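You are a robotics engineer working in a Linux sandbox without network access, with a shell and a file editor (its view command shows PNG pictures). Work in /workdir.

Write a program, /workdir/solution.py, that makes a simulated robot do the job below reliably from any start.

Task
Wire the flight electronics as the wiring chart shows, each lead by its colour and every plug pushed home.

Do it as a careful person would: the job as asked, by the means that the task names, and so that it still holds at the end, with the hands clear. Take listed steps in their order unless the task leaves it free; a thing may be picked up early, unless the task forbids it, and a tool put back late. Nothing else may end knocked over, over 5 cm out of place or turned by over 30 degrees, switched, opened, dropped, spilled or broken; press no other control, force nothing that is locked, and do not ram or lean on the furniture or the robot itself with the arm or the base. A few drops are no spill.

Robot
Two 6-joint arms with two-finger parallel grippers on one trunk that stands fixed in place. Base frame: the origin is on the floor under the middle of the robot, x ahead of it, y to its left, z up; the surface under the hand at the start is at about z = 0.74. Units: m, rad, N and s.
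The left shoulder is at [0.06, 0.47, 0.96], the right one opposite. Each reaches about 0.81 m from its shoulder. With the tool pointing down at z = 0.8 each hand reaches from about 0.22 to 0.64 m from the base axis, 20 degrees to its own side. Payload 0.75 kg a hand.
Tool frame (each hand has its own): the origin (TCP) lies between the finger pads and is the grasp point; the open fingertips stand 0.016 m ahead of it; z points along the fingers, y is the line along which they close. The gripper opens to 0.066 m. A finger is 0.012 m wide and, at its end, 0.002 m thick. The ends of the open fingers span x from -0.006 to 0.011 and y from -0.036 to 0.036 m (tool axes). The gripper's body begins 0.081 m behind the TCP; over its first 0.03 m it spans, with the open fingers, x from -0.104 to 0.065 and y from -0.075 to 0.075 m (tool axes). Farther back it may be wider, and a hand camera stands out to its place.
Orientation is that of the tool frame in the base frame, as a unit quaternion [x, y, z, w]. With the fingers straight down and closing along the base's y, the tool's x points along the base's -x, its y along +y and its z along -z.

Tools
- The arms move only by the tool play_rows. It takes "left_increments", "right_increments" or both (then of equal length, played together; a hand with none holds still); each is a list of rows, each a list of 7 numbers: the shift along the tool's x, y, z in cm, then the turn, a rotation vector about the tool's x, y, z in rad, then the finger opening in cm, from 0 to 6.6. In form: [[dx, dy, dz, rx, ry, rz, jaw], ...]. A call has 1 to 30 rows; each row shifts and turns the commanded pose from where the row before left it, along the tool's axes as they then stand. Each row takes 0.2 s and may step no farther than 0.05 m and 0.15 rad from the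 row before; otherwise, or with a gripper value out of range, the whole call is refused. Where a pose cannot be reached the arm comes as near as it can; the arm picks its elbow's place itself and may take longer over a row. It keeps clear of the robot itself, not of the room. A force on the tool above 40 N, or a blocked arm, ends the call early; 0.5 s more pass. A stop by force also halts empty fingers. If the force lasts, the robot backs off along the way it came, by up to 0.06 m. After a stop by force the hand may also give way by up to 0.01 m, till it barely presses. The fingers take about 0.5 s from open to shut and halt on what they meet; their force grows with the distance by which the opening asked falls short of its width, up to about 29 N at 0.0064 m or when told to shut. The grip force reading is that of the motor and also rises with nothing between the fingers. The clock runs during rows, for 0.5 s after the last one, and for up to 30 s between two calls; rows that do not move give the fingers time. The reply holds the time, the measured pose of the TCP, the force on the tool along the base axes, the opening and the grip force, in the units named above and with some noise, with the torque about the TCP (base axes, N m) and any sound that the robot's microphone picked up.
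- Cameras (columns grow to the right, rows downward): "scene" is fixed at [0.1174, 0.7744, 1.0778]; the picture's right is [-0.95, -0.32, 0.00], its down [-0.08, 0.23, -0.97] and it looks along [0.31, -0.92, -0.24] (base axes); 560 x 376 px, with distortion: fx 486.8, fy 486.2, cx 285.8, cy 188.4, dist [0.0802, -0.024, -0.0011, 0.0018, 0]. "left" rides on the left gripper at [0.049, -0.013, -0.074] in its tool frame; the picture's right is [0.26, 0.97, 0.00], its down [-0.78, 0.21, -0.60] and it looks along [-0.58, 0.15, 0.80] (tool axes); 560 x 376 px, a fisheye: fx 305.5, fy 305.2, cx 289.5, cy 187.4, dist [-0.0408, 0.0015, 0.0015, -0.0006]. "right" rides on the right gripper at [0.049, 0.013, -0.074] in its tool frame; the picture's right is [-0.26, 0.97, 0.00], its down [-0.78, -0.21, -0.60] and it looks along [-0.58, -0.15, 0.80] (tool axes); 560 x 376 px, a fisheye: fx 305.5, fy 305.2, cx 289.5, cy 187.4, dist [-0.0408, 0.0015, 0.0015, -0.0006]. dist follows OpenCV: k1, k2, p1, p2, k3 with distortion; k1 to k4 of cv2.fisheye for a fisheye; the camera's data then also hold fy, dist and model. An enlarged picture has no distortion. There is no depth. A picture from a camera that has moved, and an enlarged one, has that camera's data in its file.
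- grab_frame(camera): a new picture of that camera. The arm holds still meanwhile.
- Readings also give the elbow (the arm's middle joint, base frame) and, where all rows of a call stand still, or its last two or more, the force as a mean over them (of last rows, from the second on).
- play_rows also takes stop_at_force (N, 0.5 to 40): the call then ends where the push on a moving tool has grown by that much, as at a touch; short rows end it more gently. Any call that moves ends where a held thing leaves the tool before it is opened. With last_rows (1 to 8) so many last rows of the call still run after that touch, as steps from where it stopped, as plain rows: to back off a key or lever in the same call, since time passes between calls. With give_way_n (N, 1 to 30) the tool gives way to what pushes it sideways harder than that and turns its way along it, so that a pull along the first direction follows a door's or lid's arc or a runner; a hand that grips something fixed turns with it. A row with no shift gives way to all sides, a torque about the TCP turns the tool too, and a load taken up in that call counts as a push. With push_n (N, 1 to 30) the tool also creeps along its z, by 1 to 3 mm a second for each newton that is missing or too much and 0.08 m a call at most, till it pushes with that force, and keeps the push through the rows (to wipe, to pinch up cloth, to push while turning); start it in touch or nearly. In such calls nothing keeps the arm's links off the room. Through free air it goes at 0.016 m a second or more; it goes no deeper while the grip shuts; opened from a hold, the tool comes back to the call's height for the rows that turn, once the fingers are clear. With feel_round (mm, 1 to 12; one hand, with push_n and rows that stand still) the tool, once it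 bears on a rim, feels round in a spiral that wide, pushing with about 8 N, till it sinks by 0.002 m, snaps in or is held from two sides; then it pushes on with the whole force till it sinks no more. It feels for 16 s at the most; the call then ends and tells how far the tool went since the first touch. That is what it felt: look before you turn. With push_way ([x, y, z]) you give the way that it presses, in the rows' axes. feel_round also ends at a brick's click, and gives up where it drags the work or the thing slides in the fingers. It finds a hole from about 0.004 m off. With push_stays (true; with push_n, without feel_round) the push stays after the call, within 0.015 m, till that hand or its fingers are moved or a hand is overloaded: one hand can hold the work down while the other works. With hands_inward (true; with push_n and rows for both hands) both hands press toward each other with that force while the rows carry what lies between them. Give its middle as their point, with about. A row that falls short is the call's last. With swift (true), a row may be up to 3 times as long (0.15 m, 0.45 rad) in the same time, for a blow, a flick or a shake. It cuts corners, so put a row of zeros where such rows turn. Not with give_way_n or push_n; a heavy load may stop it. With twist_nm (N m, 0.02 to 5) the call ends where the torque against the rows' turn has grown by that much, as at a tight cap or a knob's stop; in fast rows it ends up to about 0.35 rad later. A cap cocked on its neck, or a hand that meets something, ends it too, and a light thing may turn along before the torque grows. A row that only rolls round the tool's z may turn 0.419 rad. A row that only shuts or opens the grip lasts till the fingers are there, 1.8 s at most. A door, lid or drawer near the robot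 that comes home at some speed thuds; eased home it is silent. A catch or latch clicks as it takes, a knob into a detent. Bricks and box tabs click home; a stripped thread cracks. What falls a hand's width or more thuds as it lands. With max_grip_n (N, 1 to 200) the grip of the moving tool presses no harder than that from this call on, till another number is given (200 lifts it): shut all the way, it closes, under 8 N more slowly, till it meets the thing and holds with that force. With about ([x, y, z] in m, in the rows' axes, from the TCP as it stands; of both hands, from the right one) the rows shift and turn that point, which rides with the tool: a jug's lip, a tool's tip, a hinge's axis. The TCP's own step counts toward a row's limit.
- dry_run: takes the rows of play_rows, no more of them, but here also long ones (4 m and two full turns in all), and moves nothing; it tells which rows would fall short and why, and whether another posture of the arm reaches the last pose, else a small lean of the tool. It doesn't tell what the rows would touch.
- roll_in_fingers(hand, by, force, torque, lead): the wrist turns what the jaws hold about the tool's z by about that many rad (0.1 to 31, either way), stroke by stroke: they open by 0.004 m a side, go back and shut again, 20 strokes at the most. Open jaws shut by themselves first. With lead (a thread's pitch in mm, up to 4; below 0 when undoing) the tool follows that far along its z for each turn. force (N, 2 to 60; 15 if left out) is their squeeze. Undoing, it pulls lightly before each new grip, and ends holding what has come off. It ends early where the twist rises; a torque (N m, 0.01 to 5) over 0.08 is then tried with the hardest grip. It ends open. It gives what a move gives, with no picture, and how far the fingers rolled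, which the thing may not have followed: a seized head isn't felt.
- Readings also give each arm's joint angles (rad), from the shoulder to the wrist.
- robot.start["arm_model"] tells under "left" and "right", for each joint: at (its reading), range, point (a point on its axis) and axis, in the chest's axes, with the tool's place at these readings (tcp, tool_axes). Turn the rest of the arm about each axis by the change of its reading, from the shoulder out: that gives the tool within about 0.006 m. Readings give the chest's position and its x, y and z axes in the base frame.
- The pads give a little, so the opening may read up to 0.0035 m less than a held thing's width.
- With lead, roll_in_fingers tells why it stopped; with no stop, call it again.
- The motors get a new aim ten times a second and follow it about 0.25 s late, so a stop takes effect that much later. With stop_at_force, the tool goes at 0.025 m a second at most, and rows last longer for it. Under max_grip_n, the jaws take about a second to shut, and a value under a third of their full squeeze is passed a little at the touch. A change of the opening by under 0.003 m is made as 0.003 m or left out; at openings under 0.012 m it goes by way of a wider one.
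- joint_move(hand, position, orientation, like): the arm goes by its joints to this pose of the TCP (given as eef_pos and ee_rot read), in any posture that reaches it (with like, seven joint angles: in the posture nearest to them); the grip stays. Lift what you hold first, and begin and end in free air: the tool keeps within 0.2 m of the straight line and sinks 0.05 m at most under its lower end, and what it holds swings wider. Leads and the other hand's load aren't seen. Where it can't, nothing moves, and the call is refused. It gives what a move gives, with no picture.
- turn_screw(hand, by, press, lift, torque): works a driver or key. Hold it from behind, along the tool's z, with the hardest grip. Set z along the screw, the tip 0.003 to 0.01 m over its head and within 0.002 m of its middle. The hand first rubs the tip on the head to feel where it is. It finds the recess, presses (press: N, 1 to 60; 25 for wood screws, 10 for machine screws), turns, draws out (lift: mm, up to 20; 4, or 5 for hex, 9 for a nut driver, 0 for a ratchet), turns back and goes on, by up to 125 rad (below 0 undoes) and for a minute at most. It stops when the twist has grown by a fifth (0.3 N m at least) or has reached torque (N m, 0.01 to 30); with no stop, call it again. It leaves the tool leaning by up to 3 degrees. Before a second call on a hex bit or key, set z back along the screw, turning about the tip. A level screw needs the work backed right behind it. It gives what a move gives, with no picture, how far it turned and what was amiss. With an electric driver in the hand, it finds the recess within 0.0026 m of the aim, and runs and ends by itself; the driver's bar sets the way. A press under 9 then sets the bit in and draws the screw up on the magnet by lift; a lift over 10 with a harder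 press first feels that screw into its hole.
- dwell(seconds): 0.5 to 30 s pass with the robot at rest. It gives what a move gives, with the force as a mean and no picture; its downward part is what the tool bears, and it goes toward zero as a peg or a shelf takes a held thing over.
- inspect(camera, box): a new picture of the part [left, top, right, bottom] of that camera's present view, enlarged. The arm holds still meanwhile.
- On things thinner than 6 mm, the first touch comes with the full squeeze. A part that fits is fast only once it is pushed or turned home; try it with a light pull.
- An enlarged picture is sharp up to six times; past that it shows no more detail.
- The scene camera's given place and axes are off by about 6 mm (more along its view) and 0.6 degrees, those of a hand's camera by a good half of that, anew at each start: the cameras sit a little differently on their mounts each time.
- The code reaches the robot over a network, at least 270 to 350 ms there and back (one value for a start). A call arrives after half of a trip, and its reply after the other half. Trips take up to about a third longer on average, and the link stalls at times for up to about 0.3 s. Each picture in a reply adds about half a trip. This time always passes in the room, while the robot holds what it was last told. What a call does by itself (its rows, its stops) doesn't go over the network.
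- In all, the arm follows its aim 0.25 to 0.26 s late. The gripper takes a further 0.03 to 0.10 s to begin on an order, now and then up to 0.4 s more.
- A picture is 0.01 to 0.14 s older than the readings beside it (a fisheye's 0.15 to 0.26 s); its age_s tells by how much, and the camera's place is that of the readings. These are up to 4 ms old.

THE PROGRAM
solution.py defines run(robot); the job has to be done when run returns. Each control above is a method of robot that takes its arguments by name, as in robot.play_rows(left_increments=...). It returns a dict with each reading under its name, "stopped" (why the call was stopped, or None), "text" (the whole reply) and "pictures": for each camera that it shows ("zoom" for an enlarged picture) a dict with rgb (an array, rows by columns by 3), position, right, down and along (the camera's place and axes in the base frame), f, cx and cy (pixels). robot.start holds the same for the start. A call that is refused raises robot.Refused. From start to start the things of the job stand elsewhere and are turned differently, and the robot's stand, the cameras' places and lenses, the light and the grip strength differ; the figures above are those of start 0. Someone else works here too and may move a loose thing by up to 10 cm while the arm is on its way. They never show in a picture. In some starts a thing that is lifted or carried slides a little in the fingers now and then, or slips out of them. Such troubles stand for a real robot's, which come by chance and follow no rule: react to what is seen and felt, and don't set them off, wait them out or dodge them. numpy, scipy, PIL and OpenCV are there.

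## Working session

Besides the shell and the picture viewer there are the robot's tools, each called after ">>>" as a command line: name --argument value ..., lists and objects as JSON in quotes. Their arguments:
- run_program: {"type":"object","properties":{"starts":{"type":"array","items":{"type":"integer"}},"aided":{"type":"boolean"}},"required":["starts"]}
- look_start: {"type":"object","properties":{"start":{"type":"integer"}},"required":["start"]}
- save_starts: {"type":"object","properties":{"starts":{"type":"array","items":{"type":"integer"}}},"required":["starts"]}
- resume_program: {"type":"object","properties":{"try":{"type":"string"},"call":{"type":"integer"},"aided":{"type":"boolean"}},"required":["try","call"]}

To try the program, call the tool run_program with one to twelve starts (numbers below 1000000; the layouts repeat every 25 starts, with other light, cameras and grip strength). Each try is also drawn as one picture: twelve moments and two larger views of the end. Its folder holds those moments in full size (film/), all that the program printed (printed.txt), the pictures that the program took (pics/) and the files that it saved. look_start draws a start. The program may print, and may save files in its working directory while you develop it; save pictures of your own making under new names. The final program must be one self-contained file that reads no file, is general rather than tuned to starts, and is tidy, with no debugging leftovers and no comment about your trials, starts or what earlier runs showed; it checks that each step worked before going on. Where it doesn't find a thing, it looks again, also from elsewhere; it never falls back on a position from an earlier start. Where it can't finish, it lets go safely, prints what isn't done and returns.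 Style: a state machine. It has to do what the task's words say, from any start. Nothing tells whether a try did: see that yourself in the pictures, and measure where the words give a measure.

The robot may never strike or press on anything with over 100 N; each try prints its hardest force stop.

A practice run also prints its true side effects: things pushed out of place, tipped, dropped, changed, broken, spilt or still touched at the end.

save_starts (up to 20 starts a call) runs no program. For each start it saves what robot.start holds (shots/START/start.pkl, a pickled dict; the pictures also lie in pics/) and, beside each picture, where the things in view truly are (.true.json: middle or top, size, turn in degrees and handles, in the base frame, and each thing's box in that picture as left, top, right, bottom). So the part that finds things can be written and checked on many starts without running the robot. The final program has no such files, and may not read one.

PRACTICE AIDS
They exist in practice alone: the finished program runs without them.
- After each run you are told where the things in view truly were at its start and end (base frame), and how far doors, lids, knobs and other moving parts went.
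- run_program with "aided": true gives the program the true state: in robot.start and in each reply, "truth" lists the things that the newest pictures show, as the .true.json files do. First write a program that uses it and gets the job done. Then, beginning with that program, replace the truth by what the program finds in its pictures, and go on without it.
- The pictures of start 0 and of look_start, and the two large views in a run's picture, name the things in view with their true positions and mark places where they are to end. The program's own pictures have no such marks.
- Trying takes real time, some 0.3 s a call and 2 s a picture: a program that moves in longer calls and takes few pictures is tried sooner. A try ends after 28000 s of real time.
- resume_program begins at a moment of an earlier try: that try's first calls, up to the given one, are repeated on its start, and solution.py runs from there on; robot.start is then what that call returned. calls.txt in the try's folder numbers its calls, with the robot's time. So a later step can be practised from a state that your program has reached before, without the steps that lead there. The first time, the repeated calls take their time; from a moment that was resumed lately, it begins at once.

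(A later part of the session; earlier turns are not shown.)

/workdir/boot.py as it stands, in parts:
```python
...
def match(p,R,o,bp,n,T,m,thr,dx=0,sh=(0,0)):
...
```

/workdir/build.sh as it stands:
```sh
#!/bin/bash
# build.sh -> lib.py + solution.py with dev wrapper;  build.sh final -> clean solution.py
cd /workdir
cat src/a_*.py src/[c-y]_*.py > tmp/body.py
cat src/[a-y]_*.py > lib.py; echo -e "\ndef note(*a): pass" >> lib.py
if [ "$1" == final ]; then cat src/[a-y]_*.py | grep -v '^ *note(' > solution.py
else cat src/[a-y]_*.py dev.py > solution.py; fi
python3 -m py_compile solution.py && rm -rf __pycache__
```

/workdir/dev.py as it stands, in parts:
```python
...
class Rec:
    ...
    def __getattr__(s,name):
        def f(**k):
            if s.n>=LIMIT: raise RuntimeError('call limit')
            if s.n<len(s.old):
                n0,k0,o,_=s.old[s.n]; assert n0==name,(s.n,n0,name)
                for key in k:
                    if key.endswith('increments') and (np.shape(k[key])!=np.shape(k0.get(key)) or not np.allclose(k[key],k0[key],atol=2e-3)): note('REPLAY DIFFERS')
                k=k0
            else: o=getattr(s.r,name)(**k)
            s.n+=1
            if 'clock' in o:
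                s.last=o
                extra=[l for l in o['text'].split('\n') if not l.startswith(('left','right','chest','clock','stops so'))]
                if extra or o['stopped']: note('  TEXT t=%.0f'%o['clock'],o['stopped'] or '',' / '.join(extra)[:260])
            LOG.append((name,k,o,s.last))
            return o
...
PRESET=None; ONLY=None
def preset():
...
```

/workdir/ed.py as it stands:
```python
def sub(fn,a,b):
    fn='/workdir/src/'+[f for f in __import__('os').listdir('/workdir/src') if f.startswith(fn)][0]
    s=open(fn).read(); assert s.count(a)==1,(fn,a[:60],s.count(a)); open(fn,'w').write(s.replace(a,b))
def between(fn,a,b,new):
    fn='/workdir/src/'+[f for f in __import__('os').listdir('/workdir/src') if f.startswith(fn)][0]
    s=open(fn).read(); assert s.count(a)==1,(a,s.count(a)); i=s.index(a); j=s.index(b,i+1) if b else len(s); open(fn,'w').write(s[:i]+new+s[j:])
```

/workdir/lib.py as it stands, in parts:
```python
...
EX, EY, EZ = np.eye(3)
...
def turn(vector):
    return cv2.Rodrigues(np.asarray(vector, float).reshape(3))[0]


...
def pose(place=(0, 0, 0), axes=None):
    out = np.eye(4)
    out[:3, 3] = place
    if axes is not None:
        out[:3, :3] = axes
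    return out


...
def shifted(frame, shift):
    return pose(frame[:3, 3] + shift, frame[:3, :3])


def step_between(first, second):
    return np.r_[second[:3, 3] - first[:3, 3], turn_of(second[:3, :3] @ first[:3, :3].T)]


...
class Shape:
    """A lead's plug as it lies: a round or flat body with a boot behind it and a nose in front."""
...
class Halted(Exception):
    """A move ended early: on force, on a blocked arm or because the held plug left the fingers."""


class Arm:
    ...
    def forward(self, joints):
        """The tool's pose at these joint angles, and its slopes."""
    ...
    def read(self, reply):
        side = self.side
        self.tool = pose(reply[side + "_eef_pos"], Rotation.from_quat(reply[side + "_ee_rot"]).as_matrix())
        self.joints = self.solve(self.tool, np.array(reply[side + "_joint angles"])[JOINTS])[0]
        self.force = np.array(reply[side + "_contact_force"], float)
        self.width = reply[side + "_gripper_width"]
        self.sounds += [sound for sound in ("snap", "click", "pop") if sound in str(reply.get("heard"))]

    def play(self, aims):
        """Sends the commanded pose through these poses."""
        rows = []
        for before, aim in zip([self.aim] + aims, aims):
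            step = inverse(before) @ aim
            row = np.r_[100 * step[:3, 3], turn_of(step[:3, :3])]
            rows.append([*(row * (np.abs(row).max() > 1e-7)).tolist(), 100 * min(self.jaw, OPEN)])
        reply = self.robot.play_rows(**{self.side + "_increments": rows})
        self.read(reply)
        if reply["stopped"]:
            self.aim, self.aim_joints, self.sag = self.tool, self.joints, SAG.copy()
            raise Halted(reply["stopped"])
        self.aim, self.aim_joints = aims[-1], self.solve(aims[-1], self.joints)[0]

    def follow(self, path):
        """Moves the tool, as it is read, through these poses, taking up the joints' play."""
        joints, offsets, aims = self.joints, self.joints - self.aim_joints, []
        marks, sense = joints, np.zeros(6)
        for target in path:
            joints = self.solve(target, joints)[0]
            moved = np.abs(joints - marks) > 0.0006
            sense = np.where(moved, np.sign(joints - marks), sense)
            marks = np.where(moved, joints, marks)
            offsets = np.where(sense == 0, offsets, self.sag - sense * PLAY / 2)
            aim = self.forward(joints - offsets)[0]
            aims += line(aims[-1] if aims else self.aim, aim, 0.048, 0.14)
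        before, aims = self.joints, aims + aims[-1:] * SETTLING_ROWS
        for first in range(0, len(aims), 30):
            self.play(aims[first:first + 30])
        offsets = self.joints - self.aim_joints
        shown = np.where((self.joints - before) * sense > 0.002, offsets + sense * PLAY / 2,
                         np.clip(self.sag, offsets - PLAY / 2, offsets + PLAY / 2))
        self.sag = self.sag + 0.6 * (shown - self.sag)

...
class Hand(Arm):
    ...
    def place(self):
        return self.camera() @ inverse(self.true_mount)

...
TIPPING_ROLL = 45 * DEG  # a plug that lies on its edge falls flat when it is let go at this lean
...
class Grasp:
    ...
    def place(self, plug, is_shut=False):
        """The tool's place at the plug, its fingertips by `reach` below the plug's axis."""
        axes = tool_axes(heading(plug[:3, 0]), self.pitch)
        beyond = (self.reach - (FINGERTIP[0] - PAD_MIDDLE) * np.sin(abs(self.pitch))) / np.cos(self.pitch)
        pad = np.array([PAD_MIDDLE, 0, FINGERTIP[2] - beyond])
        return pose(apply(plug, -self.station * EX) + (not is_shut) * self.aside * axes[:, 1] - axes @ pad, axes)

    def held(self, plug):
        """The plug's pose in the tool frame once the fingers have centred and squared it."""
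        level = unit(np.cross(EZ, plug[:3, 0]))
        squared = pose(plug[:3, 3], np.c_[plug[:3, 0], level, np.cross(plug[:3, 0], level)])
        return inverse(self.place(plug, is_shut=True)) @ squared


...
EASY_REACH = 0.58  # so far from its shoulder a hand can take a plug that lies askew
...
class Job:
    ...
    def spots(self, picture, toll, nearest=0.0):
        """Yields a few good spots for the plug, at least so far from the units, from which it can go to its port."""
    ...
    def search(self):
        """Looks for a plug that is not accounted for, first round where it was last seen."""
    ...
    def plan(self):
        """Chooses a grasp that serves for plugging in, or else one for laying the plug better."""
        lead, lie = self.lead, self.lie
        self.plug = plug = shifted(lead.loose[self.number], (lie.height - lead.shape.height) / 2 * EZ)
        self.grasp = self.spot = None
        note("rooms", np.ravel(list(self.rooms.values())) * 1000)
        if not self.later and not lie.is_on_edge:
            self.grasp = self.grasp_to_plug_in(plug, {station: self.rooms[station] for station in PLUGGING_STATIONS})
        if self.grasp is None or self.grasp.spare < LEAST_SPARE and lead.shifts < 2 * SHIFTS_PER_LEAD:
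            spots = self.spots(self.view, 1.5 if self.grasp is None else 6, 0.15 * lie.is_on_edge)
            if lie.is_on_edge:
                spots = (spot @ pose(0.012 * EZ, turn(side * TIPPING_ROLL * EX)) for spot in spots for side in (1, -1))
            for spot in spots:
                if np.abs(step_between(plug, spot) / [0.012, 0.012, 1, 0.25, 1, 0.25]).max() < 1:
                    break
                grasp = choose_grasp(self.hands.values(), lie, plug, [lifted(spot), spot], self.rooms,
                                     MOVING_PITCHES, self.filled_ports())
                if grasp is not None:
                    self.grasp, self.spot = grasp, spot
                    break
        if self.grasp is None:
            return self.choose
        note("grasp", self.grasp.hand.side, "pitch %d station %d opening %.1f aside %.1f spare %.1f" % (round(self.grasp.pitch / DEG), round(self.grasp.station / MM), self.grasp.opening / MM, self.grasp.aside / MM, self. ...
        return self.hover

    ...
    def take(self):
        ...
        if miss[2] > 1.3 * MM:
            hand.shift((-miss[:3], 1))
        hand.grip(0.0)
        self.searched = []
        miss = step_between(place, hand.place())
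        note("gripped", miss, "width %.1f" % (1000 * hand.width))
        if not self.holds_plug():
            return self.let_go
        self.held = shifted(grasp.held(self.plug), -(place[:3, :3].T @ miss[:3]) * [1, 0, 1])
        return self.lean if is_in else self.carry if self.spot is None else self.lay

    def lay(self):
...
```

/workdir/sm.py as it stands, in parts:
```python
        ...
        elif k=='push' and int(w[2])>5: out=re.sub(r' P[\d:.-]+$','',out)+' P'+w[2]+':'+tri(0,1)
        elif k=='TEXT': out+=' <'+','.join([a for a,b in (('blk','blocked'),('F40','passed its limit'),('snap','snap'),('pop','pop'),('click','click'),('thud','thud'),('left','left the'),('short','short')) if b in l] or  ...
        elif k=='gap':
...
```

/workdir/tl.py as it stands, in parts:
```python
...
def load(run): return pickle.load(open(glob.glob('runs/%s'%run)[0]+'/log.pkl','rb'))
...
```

```bash
cd /workdir && python3 - <<'E'
import pickle,numpy as np,glob,re,collections
from lib import *
np.set_printoptions(suppress=True,precision=1,linewidth=200)
s,L=pickle.load(open('runs/021_start2/log.pkl','rb')); side='right'
P=lambda o: pose(o[side+'_eef_pos'],Rotation.from_quat(o[side+'_ee_rot']).as_matrix())
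for hyp in (3,4,5,'meas'):
    aim=P(s); out=[]
    for i,(n,k,o,_) in enumerate(L[:72],1):
        if side+'_increments' in k:
            rows=k[side+'_increments']
            if i==54 and hyp!='meas': rows=rows[:hyp]
            for r in rows: aim=aim@pose(np.array(r[:3])/100,turn(np.array(r[3:6])))
            if i==54 and hyp=='meas': aim=P(o)
            if i in(54,57,61,65): out.append(step_between(aim,P(o))*[1e3,1e3,1e3,57,57,57])
    print(hyp,*out)
C=collections.Counter()
for f in sorted(glob.glob('runs/0[12]*/log.pkl')):
    if f<'runs/017': continue
    s,L=pickle.load(open(f,'rb'))
    for i,(n,k,o,_) in enumerate(L,1):
        if 'clock' in o:
            for key in o:
                if not re.match(r'(left|right)_|chest|clock|text|stopped|pictures|heard',key): C[f[5:-8],key[:50]]+=1
            for l in o['text'].split('\n'):
                if l.startswith(('left ','right ')): print(f[5:-8],i,l[:150])
print(C)
E
```

```text
3 [ 0.3 -0.8  0.8 -0.4 -0.5  0.2] [-4.7 -6.  -6.1 -0.9  0.   0.1] [-4.  -4.1 -3.8 -0.2 -0.2 -0.2] [-4.  -2.2  2.6  0.3 -0.9 -0.2]
4 [ 1.1  1.7 -0.8 -5.4  0.8  0.1] [ -2.    3.  -17.8  -5.9   1.3  -0. ] [-0.8  7.5 -3.2 -5.2  1.1 -0.3] [-1.6  7.   7.1 -4.7  0.4 -0.3]
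5 [  0.7   2.4 -13.   -5.2   0.9   0.2] [ -2.4   3.4 -29.7  -5.8   1.5   0.1] [ -1.    7.7 -15.3  -5.1   1.3  -0.2] [-1.7  7.4 -5.2 -4.6  0.6 -0.2]
meas [0. 0. 0. 0. 0. 0.] [-4.  -5.6 -5.7 -0.5  0.6 -0.1] [-3.3 -3.7 -3.8  0.2  0.3 -0.3] [-3.8 -1.9  1.7  0.7 -0.4 -0.4]
017_start1 5 right joints allow a turn about the tool's z of: [2.269, -3.84]
017_start1 8 right joints allow a turn about the tool's z of: [2.793, -3.142]
017_start1 11 left joints allow a turn about the tool's z of: [4.014, -1.92]
017_start1 14 left joints allow a turn about the tool's z of: [3.84, -2.269]
017_start1 17 right joints allow a turn about the tool's z of: [2.967, -3.142]
017_start1 18 left joints allow a turn about the tool's z of: [4.014, -2.094]
017_start1 20 left joints allow a turn about the tool's z of: [4.538, -1.396]
017_start1 22 left joints allow a turn about the tool's z of: [4.538, -1.396]
017_start1 23 left joints allow a turn about the tool's z of: [4.538, -1.396]
017_start1 24 left joints allow a turn about the tool's z of: [4.189, -1.745]
017_start1 26 left joints allow a turn about the tool's z of: [4.014, -1.92]
017_start1 28 left joints allow a turn about the tool's z of: [4.014, -1.92]
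017_start1 29 left joints allow a turn about the tool's z of: [4.014, -1.92]
017_start1 30 left joints allow a turn about the tool's z of: [4.014, -1.92]
017_start1 31 left joints allow a turn about the tool's z of: [4.014, -1.92]
017_start1 32 left joints allow a turn about the tool's z of: [4.014, -1.92]
017_start1 33 left joints allow a turn about the tool's z of: [4.014, -1.92]
017_start1 35 left joints allow a turn about the tool's z of: [4.014, -1.92]
017_start1 36 left joints allow a turn about the tool's z of: [4.014, -1.92]
017_start1 37 left joints allow a turn about the tool's z of: [4.014, -1.92]
017_start1 39 left joints allow a turn about the tool's z of: [3.84, -2.094]
017_start1 41 left joints allow a turn about the tool's z of: [4.014, -1.92]
017_start1 43 left joints allow a turn about the tool's z of: [4.014, -2.094]
017_start1 44 left joints allow a turn about the tool's z of: [4.014, -2.094]
017_start1 45 left joints allow a turn about the tool's z of: [3.665, -2.269]
017_start1 47 left joints allow a turn about the tool's z of: [3.665, -2.269]
017_start1 49 left joints allow a turn about the tool's z of: [3.665, -2.269]
017_start1 50 left joints allow a turn about the tool's z of: [3.665, -2.269]
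017_start1 51 left joints allow a turn about the tool's z of: [3.665, -2.269]
017_start1 53 left joints allow a turn about the tool's z of: [3.665, -2.443]
017_start1 55 left joints allow a turn about the tool's z of: [3.665, -2.443]
017_start1 56 left joints allow a turn about the tool's z of: [3.665, -2.443]
017_start1 57 left joints allow a turn about the tool's z of: [3.665, -2.443]
017_start1 59 left joints allow a turn about the tool's z of: [3.665, -2.443]
017_start1 61 left joints allow a turn about the tool's z of: [3.491, -2.443]
017_start1 62 left joints allow a turn about the tool's z of: [3.491, -2.443]
017_start1 63 left joints allow a turn about the tool's z of: [3.491, -2.443]
017_start1 65 left joints allow a turn about the tool's z of: [3.491, -2.443]
017_start1 67 left joints allow a turn about the tool's z of: [3.491, -2.443]
017_start1 68 left joints allow a turn about the tool's z of: [3.491, -2.443]
017_start1 69 left joints allow a turn about the tool's z of: [3.491, -2.443]
017_start1 71 left joints allow a turn about the tool's z of: [3.491, -2.443]
017_start1 73 left joints allow a turn about the tool's z of: [3.491, -2.443]
017_start1 74 left joints allow a turn about the tool's z of: [3.491, -2.443]
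017_start1 75 left joints allow a turn about the tool's z of: [3.491, -2.443]
018_start1 5 right joints allow a turn about the tool's z of: [2.269, -3.84]
018_start1 8 right joints allow a turn about the tool's z of: [2.793, -3.142]
018_start1 11 left joints allow a turn about the tool's z of: [4.014, -1.92]
018_start1 14 left joints allow a turn about the tool's z of: [3.84, -2.269]
018_start1 17 right joints allow a turn about the tool's z of: [2.967, -3.142]
018_start1 18 left joints allow a turn about the tool's z of: [4.014, -2.094]
018_start1 20 left joints allow a turn about the tool's z of: [4.538, -1.396]
018_start1 22 left joints allow a turn about the tool's z of: [4.538, -1.396]
018_start1 23 left joints allow a turn about the tool's z of: [4.538, -1.396]
018_start1 24 left joints allow a turn about the tool's z of: [4.538, -1.396]
018_start1 25 left joints allow a turn about the tool's z of: [4.189, -1.745]
018_start1 27 left joints allow a turn about the tool's z of: [4.014, -1.92]
018_start1 29 left joints allow a turn about the tool's z of: [4.014, -1.92]
018_start1 31 left joints allow a turn about the tool's z of: [4.014, -1.92]
018_start1 32 left joints allow a turn about the tool's z of: [4.014, -1.92]
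018_start1 33 left joints allow a turn about the tool's z of: [4.014, -1.92]
018_start1 35 left joints allow a turn about the tool's z of: [4.014, -1.92]
018_start1 37 left joints allow a turn about the tool's z of: [4.014, -1.92]
018_start1 38 left joints allow a turn about the tool's z of: [4.014, -1.92]
018_start1 39 left joints allow a turn about the tool's z of: [4.014, -2.094]
018_start1 40 left joints allow a turn about the tool's z of: [4.014, -2.094]
018_start1 41 left joints allow a turn about the tool's z of: [4.014, -2.094]
018_start1 43 left joints allow a turn about the tool's z of: [4.014, -2.094]
018_start1 44 left joints allow a turn about the tool's z of: [4.014, -1.92]
018_start1 45 left joints allow a turn about the tool's z of: [4.014, -1.92]
018_start1 47 left joints allow a turn about the tool's z of: [3.84, -2.094]
018_start1 49 left joints allow a turn about the tool's z of: [4.014, -2.094]
018_start1 51 left joints allow a turn about the tool's z of: [4.014, -1.92]
018_start1 52 left joints allow a turn about the tool's z of: [4.014, -1.92]
018_start1 53 left joints allow a turn about the tool's z of: [4.014, -1.92]
018_start1 54 left joints allow a turn about the tool's z of: [4.014, -1.92]
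018_start1 55 left joints allow a turn about the tool's z of: [4.014, -1.92]
018_start1 56 left joints allow a turn about the tool's z of: [3.84, -2.094]
018_start1 58 left joints allow a turn about the tool's z of: [4.014, -2.094]
018_start1 60 left joints allow a turn about the tool's z of: [4.014, -2.094]
018_start1 61 left joints allow a turn about the tool's z of: [4.014, -2.094]
018_start1 62 left joints allow a turn about the tool's z of: [4.014, -2.094]
018_start1 63 left joints allow a turn about the tool's z of: [3.84, -2.269]
018_start1 65 left joints allow a turn about the tool's z of: [3.665, -2.269]
018_start1 67 left joints allow a turn about the tool's z of: [3.665, -2.269]
018_start1 68 left joints allow a turn about the tool's z of: [3.665, -2.269]
018_start1 69 left joints allow a turn about the tool's z of: [3.665, -2.269]
018_start1 71 left joints allow a turn about the tool's z of: [3.665, -2.269]
018_start1 73 left joints allow a turn about the tool's z of: [3.665, -2.269]
018_start1 74 left joints allow a turn about the tool's z of: [3.665, -2.269]
018_start1 75 left joints allow a turn about the tool's z of: [3.665, -2.269]
018_start1 76 left joints allow a turn about the tool's z of: [3.665, -2.269]
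018_start1 78 left joints allow a turn about the tool's z of: [3.665, -2.269]
018_start1 79 left joints allow a turn about the tool's z of: [3.665, -2.269]
018_start1 80 left joints allow a turn about the tool's z of: [3.665, -2.269]
018_start1 82 left joints allow a turn about the tool's z of: [3.665, -2.269]
018_start1 84 left joints allow a turn about the tool's z of: [3.665, -2.269]
018_start1 86 left joints allow a turn about the tool's z of: [3.665, -2.269]
018_start1 87 left joints allow a turn about the tool's z of: [3.665, -2.269]
018_start1 88 left joints allow a turn about the tool's z of: [3.665, -2.269]
018_start1 89 left joints allow a turn about the tool's z of: [4.014, -2.094]
018_start1 90 left joints allow a turn about the tool's z of: [4.014, -2.094]
018_start1 91 left joints allow a turn about the tool's z of: [4.014, -2.094]
018_start1 92 left joints allow a turn about the tool's z of: [3.84, -2.094]
018_start1 94 left joints allow a turn about the tool's z of: [4.014, -1.92]
018_start1 96 left joints allow a turn about the tool's z of: [4.014, -1.92]
018_start1 97 left joints allow a turn about the tool's z of: [4.014, -1.92]
018_start1 98 left joints allow a turn about the tool's z of: [4.014, -1.92]
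018_start1 99 left joints allow a turn about the tool's z of: [4.189, -1.745]
018_start1 100 left joints allow a turn about the tool's z of: [4.189, -1.745]
018_start1 101 left joints allow a turn about the tool's z of: [4.189, -1.745]
018_start1 102 left joints allow a turn about the tool's z of: [4.014, -2.094]
018_start1 104 left joints allow a turn about the tool's z of: [4.014, -2.094]
018_start1 106 left joints allow a turn about the tool's z of: [4.014, -1.92]
018_start1 107 left joints allow a turn about the tool's z of: [4.014, -1.92]
018_start1 108 left joints allow a turn about the tool's z of: [4.014, -1.92]
018_start1 109 left joints allow a turn about the tool's z of: [4.363, -1.745]
018_start1 110 left joints allow a turn about the tool's z of: [4.363, -1.745]
018_start1 111 left joints allow a turn about the tool's z of: [4.363, -1.745]
018_start1 112 left joints allow a turn about the tool's z of: [3.491, -2.443]
018_start1 114 left joints allow a turn about the tool's z of: [3.84, -2.269]
018_start1 116 left joints allow a turn about the tool's z of: [3.665, -2.269]
018_start1 117 left joints allow a turn about the tool's z of: [3.665, -2.269]
018_start1 118 left joints allow a turn about the tool's z of: [3.665, -2.269]
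018_start1 119 left joints allow a turn about the tool's z of: [4.014, -1.92]
018_start1 121 left joints allow a turn about the tool's z of: [3.84, -2.094]
018_start1 123 left joints allow a turn about the tool's z of: [3.84, -2.094]
018_start1 124 left joints allow a turn about the tool's z of: [3.84, -2.094]
018_start1 125 left joints allow a turn about the tool's z of: [3.84, -2.094]
018_start1 127 left joints allow a turn about the tool's z of: [3.84, -2.094]
018_start1 128 left joints allow a turn about the tool's z of: [3.84, -2.094]
018_start1 130 left joints allow a turn about the tool's z of: [3.84, -2.094]
018_start1 131 left joints allow a turn about the tool's z of: [3.84, -2.094]
018_start1 132 left joints allow a turn about the tool's z of: [3.84, -2.094]
018_start1 134 left joints allow a turn about the tool's z of: [3.84, -2.094]
018_start1 135 left joints allow a turn about the tool's z of: [3.84, -2.094]
018_start1 137 left joints allow a turn about the tool's z of: [3.84, -2.094]
018_start1 138 left joints allow a turn about the tool's z of: [3.84, -2.094]
018_start1 139 left joints allow a turn about the tool's z of: [3.84, -2.094]
018_start1 141 left joints allow a turn about the tool's z of: [3.84, -2.094]
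018_start1 142 left joints allow a turn about the tool's z of: [3.84, -2.094]
018_start1 144 left joints allow a turn about the tool's z of: [3.84, -2.094]
018_start1 145 left joints allow a turn about the tool's z of: [3.84, -2.094]
018_start1 146 left joints allow a turn about the tool's z of: [3.84, -2.094]
018_start1 148 left joints allow a turn about the tool's z of: [3.84, -2.094]
018_start1 149 left joints allow a turn about the tool's z of: [3.84, -2.094]
018_start1 151 left joints allow a turn about the tool's z of: [3.84, -2.094]
018_start1 152 left joints allow a turn about the tool's z of: [3.84, -2.094]
018_start1 153 left joints allow a turn about the tool's z of: [3.84, -2.094]
018_start1 155 left joints allow a turn about the tool's z of: [3.84, -2.094]
018_start1 156 left joints allow a turn about the tool's z of: [3.84, -2.094]
018_start1 158 left joints allow a turn about the tool's z of: [3.84, -2.094]
018_start1 159 left joints allow a turn about the tool's z of: [3.84, -2.094]
018_start1 160 left joints allow a turn about the tool's z of: [3.84, -2.094]
018_start1 162 left joints allow a turn about the tool's z of: [3.84, -2.094]
018_start1 163 left joints allow a turn about the tool's z of: [3.84, -2.094]
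018_start1 165 left joints allow a turn about the tool's z of: [3.84, -2.094]
018_start1 166 left joints allow a turn about the tool's z of: [3.84, -2.094]
018_start1 167 left joints allow a turn about the tool's z of: [3.84, -2.094]
018_start1 169 left joints allow a turn about the tool's z of: [3.84, -2.094]
018_start1 170 left joints allow a turn about the tool's z of: [3.84, -2.094]
018_start1 172 left joints allow a turn about the tool's z of: [3.84, -2.094]
018_start1 173 left joints allow a turn about the tool's z of: [3.84, -2.094]
018_start1 174 left joints allow a turn about the tool's z of: [3.84, -2.094]
018_start1 176 left joints allow a turn about the tool's z of: [3.84, -2.094]
018_start1 177 left joints allow a turn about the tool's z of: [4.189, -1.92]
018_start1 178 left joints allow a turn about the tool's z of: [4.189, -1.92]
018_start1 179 left joints allow a turn about the tool's z of: [4.014, -1.92]
018_start1 180 left joints allow a turn about the tool's z of: [3.84, -2.094]
018_start1 182 left joints allow a turn about the tool's z of: [4.014, -1.92]
018_start1 184 left joints allow a turn about the tool's z of: [4.014, -1.92]
018_start1 185 left joints allow a turn about the tool's z of: [4.014, -1.92]
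018_start1 186 left joints allow a turn about the tool's z of: [4.014, -1.92]
018_start1 187 left joints allow a turn about the tool's z of: [4.014, -1.92]
018_start1 189 left joints allow a turn about the tool's z of: [3.84, -2.094]
018_start1 191 left joints allow a turn about the tool's z of: [3.84, -2.094]
018_start1 192 left joints allow a turn about the tool's z of: [3.84, -2.094]
018_start1 193 left joints allow a turn about the tool's z of: [3.84, -2.094]
018_start1 195 left joints allow a turn about the tool's z of: [3.84, -2.094]
018_start1 196 left joints allow a turn about the tool's z of: [3.84, -2.094]
018_start1 198 left joints allow a turn about the tool's z of: [3.84, -2.094]
018_start1 199 left joints allow a turn about the tool's z of: [3.84, -2.094]
018_start1 200 left joints allow a turn about the tool's z of: [3.84, -2.094]
018_start1 202 left joints allow a turn about the tool's z of: [3.84, -2.094]
018_start1 203 left joints allow a turn about the tool's z of: [3.84, -2.094]
018_start1 205 left joints allow a turn about the tool's z of: [3.84, -2.094]
< truncated lines 191-4176 >
... z of: [2.618, -3.316]
020_start5 379 right joints allow a turn about the tool's z of: [2.618, -3.316]
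020_start5 380 right joints allow a turn about the tool's z of: [2.618, -3.316]
020_start5 381 right joints allow a turn about the tool's z of: [2.618, -3.316]
020_start5 382 right joints allow a turn about the tool's z of: [2.618, -3.316]
020_start5 383 right joints allow a turn about the tool's z of: [2.618, -3.316]
020_start5 384 right joints allow a turn about the tool's z of: [2.618, -3.316]
020_start5 385 right joints allow a turn about the tool's z of: [2.618, -3.316]
020_start5 386 right joints allow a turn about the tool's z of: [2.618, -3.316]
020_start5 388 right joints allow a turn about the tool's z of: [2.793, -3.142]
020_start5 390 right joints allow a turn about the tool's z of: [2.269, -3.665]
020_start5 392 right joints allow a turn about the tool's z of: [2.269, -3.84]
020_start5 394 right joints allow a turn about the tool's z of: [2.269, -3.84]
020_start5 395 right joints allow a turn about the tool's z of: [2.269, -3.84]
020_start5 396 right joints allow a turn about the tool's z of: [2.269, -3.84]
020_start5 397 right joints allow a turn about the tool's z of: [2.269, -3.665]
020_start5 399 right joints allow a turn about the tool's z of: [2.269, -3.665]
020_start5 401 right joints allow a turn about the tool's z of: [2.269, -3.665]
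020_start5 402 right joints allow a turn about the tool's z of: [2.269, -3.665]
020_start5 403 right joints allow a turn about the tool's z of: [2.269, -3.665]
020_start5 405 right joints allow a turn about the tool's z of: [2.269, -3.665]
020_start5 406 right joints allow a turn about the tool's z of: [2.269, -3.665]
020_start5 407 right joints allow a turn about the tool's z of: [2.269, -3.665]
020_start5 408 right joints allow a turn about the tool's z of: [2.269, -3.665]
020_start5 409 right joints allow a turn about the tool's z of: [2.269, -3.665]
020_start5 410 right joints allow a turn about the tool's z of: [2.269, -3.665]
020_start5 411 right joints allow a turn about the tool's z of: [2.269, -3.665]
020_start5 412 right joints allow a turn about the tool's z of: [2.269, -3.665]
020_start5 413 right joints allow a turn about the tool's z of: [2.269, -3.665]
020_start5 414 right joints allow a turn about the tool's z of: [2.269, -3.665]
020_start5 415 right joints allow a turn about the tool's z of: [2.269, -3.665]
020_start5 417 right joints allow a turn about the tool's z of: [2.094, -3.84]
020_start5 419 right joints allow a turn about the tool's z of: [1.396, -4.538]
020_start5 421 right joints allow a turn about the tool's z of: [1.396, -4.712]
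020_start5 423 right joints allow a turn about the tool's z of: [1.396, -4.712]
020_start5 424 right joints allow a turn about the tool's z of: [1.396, -4.712]
020_start5 425 right joints allow a turn about the tool's z of: [2.094, -4.014]
020_start5 427 right joints allow a turn about the tool's z of: [2.094, -3.84]
020_start5 429 right joints allow a turn about the tool's z of: [2.094, -3.84]
020_start5 430 right joints allow a turn about the tool's z of: [2.094, -3.84]
020_start5 431 right joints allow a turn about the tool's z of: [2.094, -3.84]
020_start5 433 right joints allow a turn about the tool's z of: [2.094, -3.84]
020_start5 434 right joints allow a turn about the tool's z of: [2.094, -3.84]
020_start5 435 right joints allow a turn about the tool's z of: [2.094, -3.84]
020_start5 436 right joints allow a turn about the tool's z of: [2.094, -3.84]
020_start5 437 right joints allow a turn about the tool's z of: [2.094, -3.84]
020_start5 438 right joints allow a turn about the tool's z of: [2.094, -3.84]
020_start5 439 right joints allow a turn about the tool's z of: [2.094, -3.84]
020_start5 440 right joints allow a turn about the tool's z of: [2.094, -3.84]
020_start5 441 right joints allow a turn about the tool's z of: [2.269, -3.84]
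020_start5 442 right joints allow a turn about the tool's z of: [2.269, -3.84]
020_start5 443 right joints allow a turn about the tool's z of: [2.094, -3.84]
020_start5 444 right joints allow a turn about the tool's z of: [2.094, -3.84]
020_start5 446 right joints allow a turn about the tool's z of: [2.618, -3.316]
020_start5 448 right joints allow a turn about the tool's z of: [2.618, -3.316]
020_start5 450 right joints allow a turn about the tool's z of: [1.222, -4.887]
020_start5 452 right joints allow a turn about the tool's z of: [1.222, -4.887]
020_start5 454 right joints allow a turn about the tool's z of: [1.047, -4.887]
020_start5 455 right joints allow a turn about the tool's z of: [1.047, -4.887]
020_start5 456 right joints allow a turn about the tool's z of: [2.967, -3.142]
020_start5 458 right joints allow a turn about the tool's z of: [2.793, -3.142]
020_start5 460 right joints allow a turn about the tool's z of: [2.793, -3.142]
020_start5 461 right joints allow a turn about the tool's z of: [2.793, -3.142]
020_start5 462 right joints allow a turn about the tool's z of: [2.793, -3.142]
020_start5 464 right joints allow a turn about the tool's z of: [2.793, -3.142]
020_start5 465 right joints allow a turn about the tool's z of: [2.967, -3.142]
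020_start5 466 right joints allow a turn about the tool's z of: [2.793, -3.142]
020_start5 467 right joints allow a turn about the tool's z of: [2.967, -3.142]
020_start5 468 right joints allow a turn about the tool's z of: [2.967, -3.142]
020_start5 469 right joints allow a turn about the tool's z of: [2.967, -3.142]
020_start5 470 right joints allow a turn about the tool's z of: [2.967, -3.142]
020_start5 471 right joints allow a turn about the tool's z of: [2.967, -3.142]
020_start5 472 right joints allow a turn about the tool's z of: [2.967, -3.142]
020_start5 473 right joints allow a turn about the tool's z of: [2.967, -3.142]
020_start5 474 right joints allow a turn about the tool's z of: [2.967, -3.142]
020_start5 475 right joints allow a turn about the tool's z of: [2.793, -3.142]
020_start5 476 right joints allow a turn about the tool's z of: [2.793, -3.142]
020_start5 477 right joints allow a turn about the tool's z of: [2.793, -3.142]
020_start5 478 right joints allow a turn about the tool's z of: [2.793, -3.142]
020_start5 480 right joints allow a turn about the tool's z of: [2.967, -3.142]
020_start5 482 right joints allow a turn about the tool's z of: [2.618, -3.491]
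020_start5 484 right joints allow a turn about the tool's z of: [2.443, -3.491]
020_start5 486 right joints allow a turn about the tool's z of: [2.269, -3.665]
020_start5 488 right joints allow a turn about the tool's z of: [2.269, -3.84]
020_start5 490 right joints allow a turn about the tool's z of: [2.094, -3.84]
020_start5 492 right joints allow a turn about the tool's z of: [2.094, -4.014]
020_start5 494 right joints allow a turn about the tool's z of: [1.92, -4.014]
020_start5 496 right joints allow a turn about the tool's z of: [2.967, -3.142]
020_start5 497 left joints allow a turn about the tool's z of: [4.014, -1.92]
020_start5 499 left joints allow a turn about the tool's z of: [4.014, -1.92]
020_start5 501 left joints allow a turn about the tool's z of: [3.84, -2.094]
020_start5 503 left joints allow a turn about the tool's z of: [3.665, -2.269]
020_start5 505 right joints allow a turn about the tool's z of: [2.793, -3.142]
020_start5 506 left joints allow a turn about the tool's z of: [3.665, -2.443]
021_start2 5 right joints allow a turn about the tool's z of: [2.094, -3.84]
021_start2 8 right joints allow a turn about the tool's z of: [2.793, -3.142]
021_start2 11 left joints allow a turn about the tool's z of: [4.014, -1.92]
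021_start2 14 left joints allow a turn about the tool's z of: [3.84, -2.094]
021_start2 17 left joints allow a turn about the tool's z of: [3.665, -2.443]
021_start2 18 right joints allow a turn about the tool's z of: [2.269, -3.665]
021_start2 20 right joints allow a turn about the tool's z of: [0.349, -5.76]
021_start2 22 right joints allow a turn about the tool's z of: [2.443, -3.665]
021_start2 24 right joints allow a turn about the tool's z of: [0.349, -5.76]
021_start2 26 right joints allow a turn about the tool's z of: [0.349, -5.585]
021_start2 28 right joints allow a turn about the tool's z of: [0.349, -5.585]
021_start2 30 right joints allow a turn about the tool's z of: [0.349, -5.585]
021_start2 31 right joints allow a turn about the tool's z of: [0.349, -5.585]
021_start2 32 right joints allow a turn about the tool's z of: [4.189, -1.745]
021_start2 33 right joints allow a turn about the tool's z of: [4.189, -1.745]
021_start2 34 right joints allow a turn about the tool's z of: [4.014, -1.92]
021_start2 35 right joints allow a turn about the tool's z of: [2.269, -3.665]
021_start2 37 right joints allow a turn about the tool's z of: [1.745, -4.189]
021_start2 39 right joints allow a turn about the tool's z of: [1.92, -4.189]
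021_start2 41 right joints allow a turn about the tool's z of: [1.92, -4.189]
021_start2 42 right joints allow a turn about the tool's z of: [1.92, -4.189]
021_start2 43 right joints allow a turn about the tool's z of: [4.189, -1.745]
021_start2 44 right joints allow a turn about the tool's z of: [4.189, -1.745]
021_start2 45 right joints allow a turn about the tool's z of: [4.014, -1.92]
021_start2 46 right joints allow a turn about the tool's z of: [2.269, -3.665]
021_start2 48 right joints allow a turn about the tool's z of: [1.745, -4.189]
021_start2 50 right joints allow a turn about the tool's z of: [1.745, -4.363]
021_start2 52 right joints allow a turn about the tool's z of: [1.571, -4.363]
021_start2 53 right joints allow a turn about the tool's z of: [1.571, -4.363]
021_start2 54 right hand out of reach, approached as far as the arm can: row 4 (row 4: the arm can't take that pose from this posture; short by 0.003 m and 0.087 ra
021_start2 54 right joints allow a turn about the tool's z of: [2.618, -4.014]
021_start2 55 right joints allow a turn about the tool's z of: [2.793, -4.014]
021_start2 56 right joints allow a turn about the tool's z of: [1.92, -4.014]
021_start2 57 right joints allow a turn about the tool's z of: [2.618, -3.316]
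021_start2 59 right joints allow a turn about the tool's z of: [2.269, -3.665]
021_start2 61 right joints allow a turn about the tool's z of: [2.618, -3.491]
021_start2 63 right joints allow a turn about the tool's z of: [1.92, -4.014]
021_start2 65 right joints allow a turn about the tool's z of: [2.269, -3.665]
021_start2 67 right joints allow a turn about the tool's z of: [1.571, -4.363]
021_start2 69 right joints allow a turn about the tool's z of: [1.396, -4.538]
021_start2 71 right joints allow a turn about the tool's z of: [1.745, -4.189]
021_start2 73 right joints allow a turn about the tool's z of: [1.396, -4.538]
021_start2 75 right joints allow a turn about the tool's z of: [1.745, -4.189]
021_start2 77 right joints allow a turn about the tool's z of: [1.571, -4.363]
021_start2 79 right joints allow a turn about the tool's z of: [1.571, -4.363]
021_start2 81 right joints allow a turn about the tool's z of: [1.745, -4.189]
021_start2 83 right joints allow a turn about the tool's z of: [1.745, -4.363]
021_start2 85 right joints allow a turn about the tool's z of: [1.396, -4.712]
021_start2 87 right joints allow a turn about the tool's z of: [1.745, -4.189]
021_start2 89 right joints allow a turn about the tool's z of: [1.92, -4.189]
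021_start2 91 right joints allow a turn about the tool's z of: [1.396, -4.712]
021_start2 93 right joints allow a turn about the tool's z of: [1.396, -4.712]
021_start2 94 right joints allow a turn about the tool's z of: [1.396, -4.712]
021_start2 95 right joints allow a turn about the tool's z of: [3.142, -2.793]
021_start2 97 right joints allow a turn about the tool's z of: [2.094, -3.84]
021_start2 99 right joints allow a turn about the tool's z of: [1.92, -4.189]
021_start2 101 right joints allow a turn about the tool's z of: [1.745, -4.363]
021_start2 103 right joints allow a turn about the tool's z of: [1.745, -4.189]
021_start2 105 right joints allow a turn about the tool's z of: [2.967, -3.142]
021_start2 106 left joints allow a turn about the tool's z of: [3.84, -2.094]
021_start2 108 left joints allow a turn about the tool's z of: [4.189, -1.745]
021_start2 110 left joints allow a turn about the tool's z of: [3.84, -2.269]
Counter({('018_start2', 'stops so far'): 392, ('018_start1', 'stops so far'): 388, ('018_start4', 'stops so far'): 382, ('020_start1', "right joints allow a turn about the tool's z of"): 302, ('020_start2', "right joints allow a turn about the tool's z of"): 281, ('019_start5', 'stops so far'): 250, ('020_start1', 'stops so far'): 238, ('018_start3', "right joints allow a turn about the tool's z of"): 236, ('019_start3', 'stops so far'): 234, ('020_start5', 'stops so far'): 234, ('019_start2', "right joints allow a turn about the tool's z of"): 233, ('018_start1', "left joints allow a turn about the tool's z of"): 221, ('018_start2', "left joints allow a turn about the tool's z of"): 221, ('018_start4', "left joints allow a turn about the tool's z of"): 221, ('020_start5', "right joints allow a turn about the tool's z of"): 210, ('019_start1',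 "right joints allow a turn about the tool's z of"): 207, ('020_start3', "right joints allow a turn about the tool's z of"): 190, ('018_start2', "right joints allow a turn about the tool's z of"): 189, ('019_start5', "right joints allow a turn about the tool's z of"): 188, ('018_start1', "right joints allow a turn about the tool's z of"): 187, ('019_start1', 'stops so far'): 186, ('018_start4', "right joints allow a turn about the tool's z of"): 180, ('018_start3', "left joints allow a turn about the tool's z of"): 178, ('019_start3', "right joints allow a turn about the tool's z of"): 172, ('020_start5', "left joints allow a turn about the tool's z of"): 162, ('018_start3', 'stops so far'): 159, ('019_start2', 'stops so far'): 159, ('020_start1', "left joints allow a turn about the tool's z of"): 121, ('020_start3', "left joints allow a turn about the tool's z of"): 105, ('020_start2', "left joints allow a turn about the tool's z of"): 93, ('020_start3', 'stops so far'): 92, ('019_start2', "left joints allow a turn about the tool's z of"): 83, ('019_start5', "left joints allow a turn about the tool's z of"): 83, ('019_start3', "left joints allow a turn about the tool's z of"): 82, ('019_start1', "left joints allow a turn about the tool's z of"): 74, ('021_start2', "right joints allow a turn about the tool's z of"): 55, ('017_start1', "left joints allow a turn about the tool's z of"): 42, ('021_start2', 'stops so far'): 11, ('021_start2', "left joints allow a turn about the tool's z of"): 6, ('017_start1', "right joints allow a turn about the tool's z of"): 3, ('019_start1', 'right hand out of reach, approached as far as the '): 1, ('021_start2', 'right hand out of reach, approached as far as the '): 1})
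```

```bash
cd /workdir
python3 - <<'E'
import pickle,numpy as np
from lib import *
np.set_printoptions(suppress=True,precision=1,linewidth=200)
s,L=pickle.load(open('runs/019_start1/log.pkl','rb')); side='right'
P=lambda o: pose(o[side+'_eef_pos'],Rotation.from_quat(o[side+'_ee_rot']).as_matrix())
c=[i for i,l in enumerate(L,1) if 'out of reach' in l[2]['text']][0]
print(c,len(L),[l for l in L[c-1][2]['text'].split('\n') if 'reach' in l or 'stop' in l],len(L[c-1][1]['right_increments']),L[c-1][2]['stopped'])
import re; row=int(re.search(r'can: rows? (\d+)',L[c-1][2]['text']).group(1))
for hyp in (row-1,row,99,'meas'):
    aim=P(s); out=[]
    for i,(n,k,o,_) in enumerate(L[:c+12],1):
        if side+'_increments' in k:
            rows=k[side+'_increments']
            if i==c and hyp!='meas': rows=rows[:hyp]
            for r in rows: aim=aim@pose(np.array(r[:3])/100,turn(np.array(r[3:6])))
            if i==c and hyp=='meas' or o['stopped']: aim=P(o)
            if i>=c-2 and len(out)<5: out.append(step_between(aim,P(o))*[1e3,1e3,1e3,57,57,57])
    print(hyp,*out)
E
```

```text
296 413 ["right hand out of reach, approached as far as the arm can: row 8 (row 8: the arm would meet the robot's body; short by 0.02 m and 0.0 rad)", 'stops so far: 3, the hardest at 41 N'] 12 None
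7 [ 3.2 -0.5  2.3  0.6 -0.4  0.3] [-1.8 -9.2  2.7  0.9 -1.2  0.3] [0. 0. 0. 0. 0. 0.] [0. 0. 0. 0. 0. 0.] [ 1.2 -1.5 -1.  -0.6 -0.  -0.7]
8 [ 3.2 -0.5  2.3  0.6 -0.4  0.3] [17.2 16.5  2.4  0.6 -1.3  0.3] [0. 0. 0. 0. 0. 0.] [0. 0. 0. 0. 0. 0.] [ 1.2 -1.5 -1.  -0.6 -0.  -0.7]
99 [ 3.2 -0.5  2.3  0.6 -0.4  0.3] [17.2 16.5  2.4  0.6 -1.3  0.3] [0. 0. 0. 0. 0. 0.] [0. 0. 0. 0. 0. 0.] [ 1.2 -1.5 -1.  -0.6 -0.  -0.7]
meas [ 3.2 -0.5  2.3  0.6 -0.4  0.3] [0. 0. 0. 0. 0. 0.] [0. 0. 0. 0. 0. 0.] [0. 0. 0. 0. 0. 0.] [ 1.2 -1.5 -1.  -0.6 -0.  -0.7]
```

```bash
cd /workdir && cat > tmp/e4.py <<'E'
from ed import *
sub('e','''        reply = self.robot.play_rows(**{self.side + "_increments": rows})
        self.read(reply)
''','''        offsets = self.joints - self.aim_joints
        reply = self.robot.play_rows(**{self.side + "_increments": rows})
        self.read(reply)
''')
sub('e','''            raise Halted(reply["stopped"])
''','''            raise Halted(reply["stopped"])
        if "out of reach" in reply["text"]:
            self.aim_joints = self.joints - offsets
            self.aim = self.forward(self.aim_joints)[0]
            raise Halted("out of reach")
''')
sub('e','''A move ended early: on force, on a blocked arm or because the held plug left the fingers.''','''A move ended early: on force, at the end of the arm's reach or because the held plug left the fingers.''')
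sub('j','''        self.held = shifted(grasp.held(self.plug), -(place[:3, :3].T @ miss[:3]) * [1, 0, 1])
''','''        self.held = shifted(grasp.held(self.plug), -(place[:3, :3].T @ miss[:3]) * [1, 0, 1])
        self.plug = hand.place() @ self.held
''')
sub('j','''                spots = (spot @ pose(0.012 * EZ, turn(side * TIPPING_ROLL * EX)) for spot in spots for side in (1, -1))
''','''                rolls = (-1) ** lead.shifts * np.array([TIPPING_ROLL, -TIPPING_ROLL])
                spots = (spot @ pose(0.012 * EZ, turn(roll * EX)) for spot in spots for roll in rolls)
''')
E
python3 -c "import sys; sys.path.insert(0,'.'); exec(open('tmp/e4.py').read())" && sed -i "s/if not l.startswith(('left','right','chest','clock','stops so'))/if 'out of reach' in l or not l.startswith(('left','right','chest','clock','stops so'))/" dev.py && sed -i "s/('short','short'))/('reach','out of reach'))/" sm.py && ./build.sh
```

```text
(no output)
```

>>> run_program --starts '[4,6,7,8]'

```text
start 4: the program ran to its end; ended at 653 s after 397 calls; force stops 0; side effects: none; picture: runs/022_start4/film.png
truly, at the start (base frame, m): green lead middle [0.342, 0.098, 0.742]; green plug middle [0.467, 0.105, 0.745], turned -99.0 degrees; green plug middle [0.458, 0.05, 0.745], turned -99.0 degrees; blue lead middle [0.357, 0.235, 0.742]; blue plug middle [0.48, 0.234, 0.745], turned -104.0 degrees; blue plug middle [0.467, 0.18, 0.745], turned -104.0 degrees; red lead middle [0.349, -0.158, 0.742]; red plug middle [0.471, -0.174, 0.746], turned -110.0 degrees; red plug middle [0.452, -0.226, 0.746], turned -110.0 degrees; yellow lead middle [0.373, -0.057, 0.742]; yellow plug middle [0.485, 0.0, 0.746], turned -76.0 degrees; yellow plug middle [0.499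, -0.054, 0.746], turned -76.0 degrees; orange lead middle [0.349, -0.443, 0.742]; orange plug middle [0.472, -0.435, 0.746], turned -99.0 degrees; orange plug middle [0.463, -0.49, 0.746], turned -99.0 degrees; white lead middle [0.37, -0.322, 0.742]
truly, at the end (base frame, m): green lead middle [0.431, 0.132, 0.756]; green plug middle [0.548, 0.22, 0.772], turned -90.0 degrees; green plug middle [0.548, 0.048, 0.772], turned -90.0 degrees; blue lead middle [0.429, 0.084, 0.755]; blue plug middle [0.545, 0.13, 0.772], turned -90.0 degrees; blue plug middle [0.544, 0.006, 0.772], turned -90.0 degrees; red lead middle [0.428, -0.093, 0.755]; red plug middle [0.546, -0.036, 0.772], turned -90.0 degrees; red plug middle [0.545, -0.154, 0.773], turned -88.0 degrees; yellow lead middle [0.451, -0.193, 0.765]; yellow plug middle [0.547, -0.315, 0.772], turned -90.0 degrees; yellow plug middle [0.547, -0.078, 0.772], turned -90.0 degrees; orange lead middle [0.427, -0.226, 0.755]; orange plug middle [0.545, -0.197, 0.772], turned -89.0 degrees; orange plug middle [0.545, -0.272, 0.772], turned -90.0 degrees; white lead middle [0.427, -0.396, 0.755]

start 6: the program ran to its end; ended at 729 s after 438 calls; force stops 2, the hardest at 40 N; side effects: none; picture: runs/022_start6/film.png
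truly, at the start (base frame, m): green lead middle [0.34, 0.042, 0.742]; green plug middle [0.442, 0.114, 0.745], turned -64.0 degrees; green plug middle [0.464, 0.065, 0.745], turned -75.0 degrees; blue lead middle [0.4, 0.261, 0.742]; blue plug middle [0.524, 0.262, 0.745], turned -103.0 degrees; blue plug middle [0.511, 0.207, 0.745], turned -103.0 degrees; red lead middle [0.329, -0.152, 0.742]; red plug middle [0.452, -0.17, 0.746], turned -112.0 degrees; red plug middle [0.431, -0.222, 0.746], turned -112.0 degrees; yellow lead middle [0.358, -0.048, 0.742]; yellow plug middle [0.476, -0.006, 0.746], turned -82.0 degrees; yellow plug middle [0.482, -0.061, 0.746], turned -91.0 degrees; orange lead middle [0.276, -0.471, 0.742]; orange plug middle [0.363, -0.383, 0.746], turned -57.0 degrees; orange plug middle [0.393, -0.43, 0.746], turned -58.0 degrees; white lead middle [0.357, -0.359, 0.742]
truly, at the end (base frame, m): green lead middle [0.434, 0.119, 0.755]; green plug middle [0.548, 0.22, 0.772], turned -90.0 degrees; green plug middle [0.548, 0.048, 0.772], turned -90.0 degrees; blue lead middle [0.448, 0.1, 0.759]; blue plug middle [0.545, 0.008, 0.773], turned -96.0 degrees; blue plug middle [0.546, 0.13, 0.772], turned -90.0 degrees; red lead middle [0.428, -0.092, 0.757]; red plug middle [0.545, -0.036, 0.773], turned -90.0 degrees; red plug middle [0.545, -0.153, 0.773], turned -90.0 degrees; yellow lead middle [0.452, -0.194, 0.766]; yellow plug middle [0.547, -0.078, 0.772], turned -90.0 degrees; orange lead middle [0.428, -0.25, 0.755]; white lead middle [0.44, -0.361, 0.758]; white plug middle [0.545, -0.358, 0.772], turned -90.0 degrees; white plug middle [0.545, -0.445, 0.773], turned -90.0 degrees; steel probe middle [0.608, 0.574, 0.786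], turned -90.0 degrees

start 7: the program ran to its end; ended at 799 s after 449 calls; force stops 0; side effects: none; picture: runs/022_start7/film.png
truly, at the start (base frame, m): green lead middle [0.354, 0.087, 0.742]; green plug middle [0.477, 0.114, 0.745], turned -90.0 degrees; green plug middle [0.477, 0.058, 0.745], turned -90.0 degrees; blue lead middle [0.351, 0.255, 0.742]; blue plug middle [0.471, 0.226, 0.745], turned -117.0 degrees; blue plug middle [0.445, 0.176, 0.745], turned -117.0 degrees; red lead middle [0.304, -0.188, 0.744]; red plug middle [0.413, -0.127, 0.746], turned -73.0 degrees; red plug middle [0.427, -0.185, 0.746], turned -75.0 degrees; yellow lead middle [0.392, -0.109, 0.742]; yellow plug middle [0.514, -0.082, 0.746], turned -91.0 degrees; yellow plug middle [0.514, -0.138, 0.746], turned -90.0 degrees; orange lead middle [0.328, -0.459, 0.742]; orange plug middle [0.405, -0.362, 0.746], turned -51.0 degrees; orange plug middle [0.439, -0.406, 0.746], turned -51.0 degrees; white lead middle [0.272, -0.206, 0.744]
truly, at the end (base frame, m): green lead middle [0.434, 0.116, 0.755]; green plug middle [0.547, 0.22, 0.772], turned -90.0 degrees; green plug middle [0.548, 0.048, 0.772], turned -90.0 degrees; blue lead middle [0.43, 0.086, 0.757]; blue plug middle [0.545, 0.13, 0.772], turned -90.0 degrees; blue plug middle [0.545, 0.006, 0.772], turned -90.0 degrees; red lead middle [0.471, -0.164, 0.76]; red plug middle [0.546, -0.036, 0.772], turned -89.0 degrees; red plug middle [0.546, -0.153, 0.772], turned -90.0 degrees; yellow lead middle [0.442, -0.188, 0.759]; yellow plug middle [0.547, -0.078, 0.772], turned -90.0 degrees; yellow plug middle [0.547, -0.315, 0.772], turned -90.0 degrees; orange lead middle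 [0.431, -0.213, 0.754]; orange plug middle [0.545, -0.197, 0.772], turned -90.0 degrees; orange plug middle [0.545, -0.272, 0.772], turned -90.0 degrees; white lead middle [0.468, -0.336, 0.76]

start 8: the program ran to its end; ended at 716 s after 455 calls; force stops 0; side effects: none; picture: runs/022_start8/film.png
truly, at the start (base frame, m): green lead middle [0.386, 0.091, 0.742]; green plug middle [0.507, 0.124, 0.745], turned -88.0 degrees; green plug middle [0.509, 0.068, 0.745], turned -88.0 degrees; blue lead middle [0.345, 0.177, 0.742]; blue plug middle [0.463, 0.213, 0.745], turned -86.0 degrees; blue plug middle [0.467, 0.157, 0.745], turned -86.0 degrees; red lead middle [0.36, -0.166, 0.743]; red plug middle [0.481, -0.165, 0.746], turned -99.0 degrees; red plug middle [0.473, -0.22, 0.746], turned -104.0 degrees; yellow lead middle [0.366, -0.076, 0.743]; yellow plug middle [0.47, -0.006, 0.746], turned -69.0 degrees; yellow plug middle [0.489, -0.058, 0.746], turned -72.0 degrees; orange lead middle [0.388, -0.377, 0.743]; orange plug middle [0.506, -0.361, 0.746], turned -93.0 degrees; orange plug middle [0.51, -0.417, 0.746], turned -97.0 degrees; white lead middle [0.368, -0.303, 0.743]
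truly, at the end (base frame, m): green lead middle [0.431, 0.132, 0.755]; green plug middle [0.547, 0.22, 0.772], turned -90.0 degrees; green plug middle [0.548, 0.048, 0.772], turned -90.0 degrees; blue lead middle [0.431, 0.072, 0.767]; blue plug middle [0.545, 0.006, 0.772], turned -90.0 degrees; blue plug middle [0.545, 0.13, 0.772], turned 90.0 degrees; red lead middle [0.433, -0.123, 0.769]; red plug middle [0.546, -0.036, 0.772], turned -91.0 degrees; red plug middle [0.546, -0.153, 0.773], turned -90.0 degrees; yellow lead middle [0.453, -0.192, 0.765]; yellow plug middle [0.547, -0.315, 0.772], turned -90.0 degrees; yellow plug middle [0.547, -0.078, 0.772], turned -90.0 degrees; orange lead middle [0.432, -0.251, 0.767]; orange plug middle [0.545, -0.272, 0.773], turned 87.0 degrees; orange plug middle [0.545, -0.197, 0.773], turned -90.0 degrees; white lead middle [0.427, -0.411, 0.755]
```

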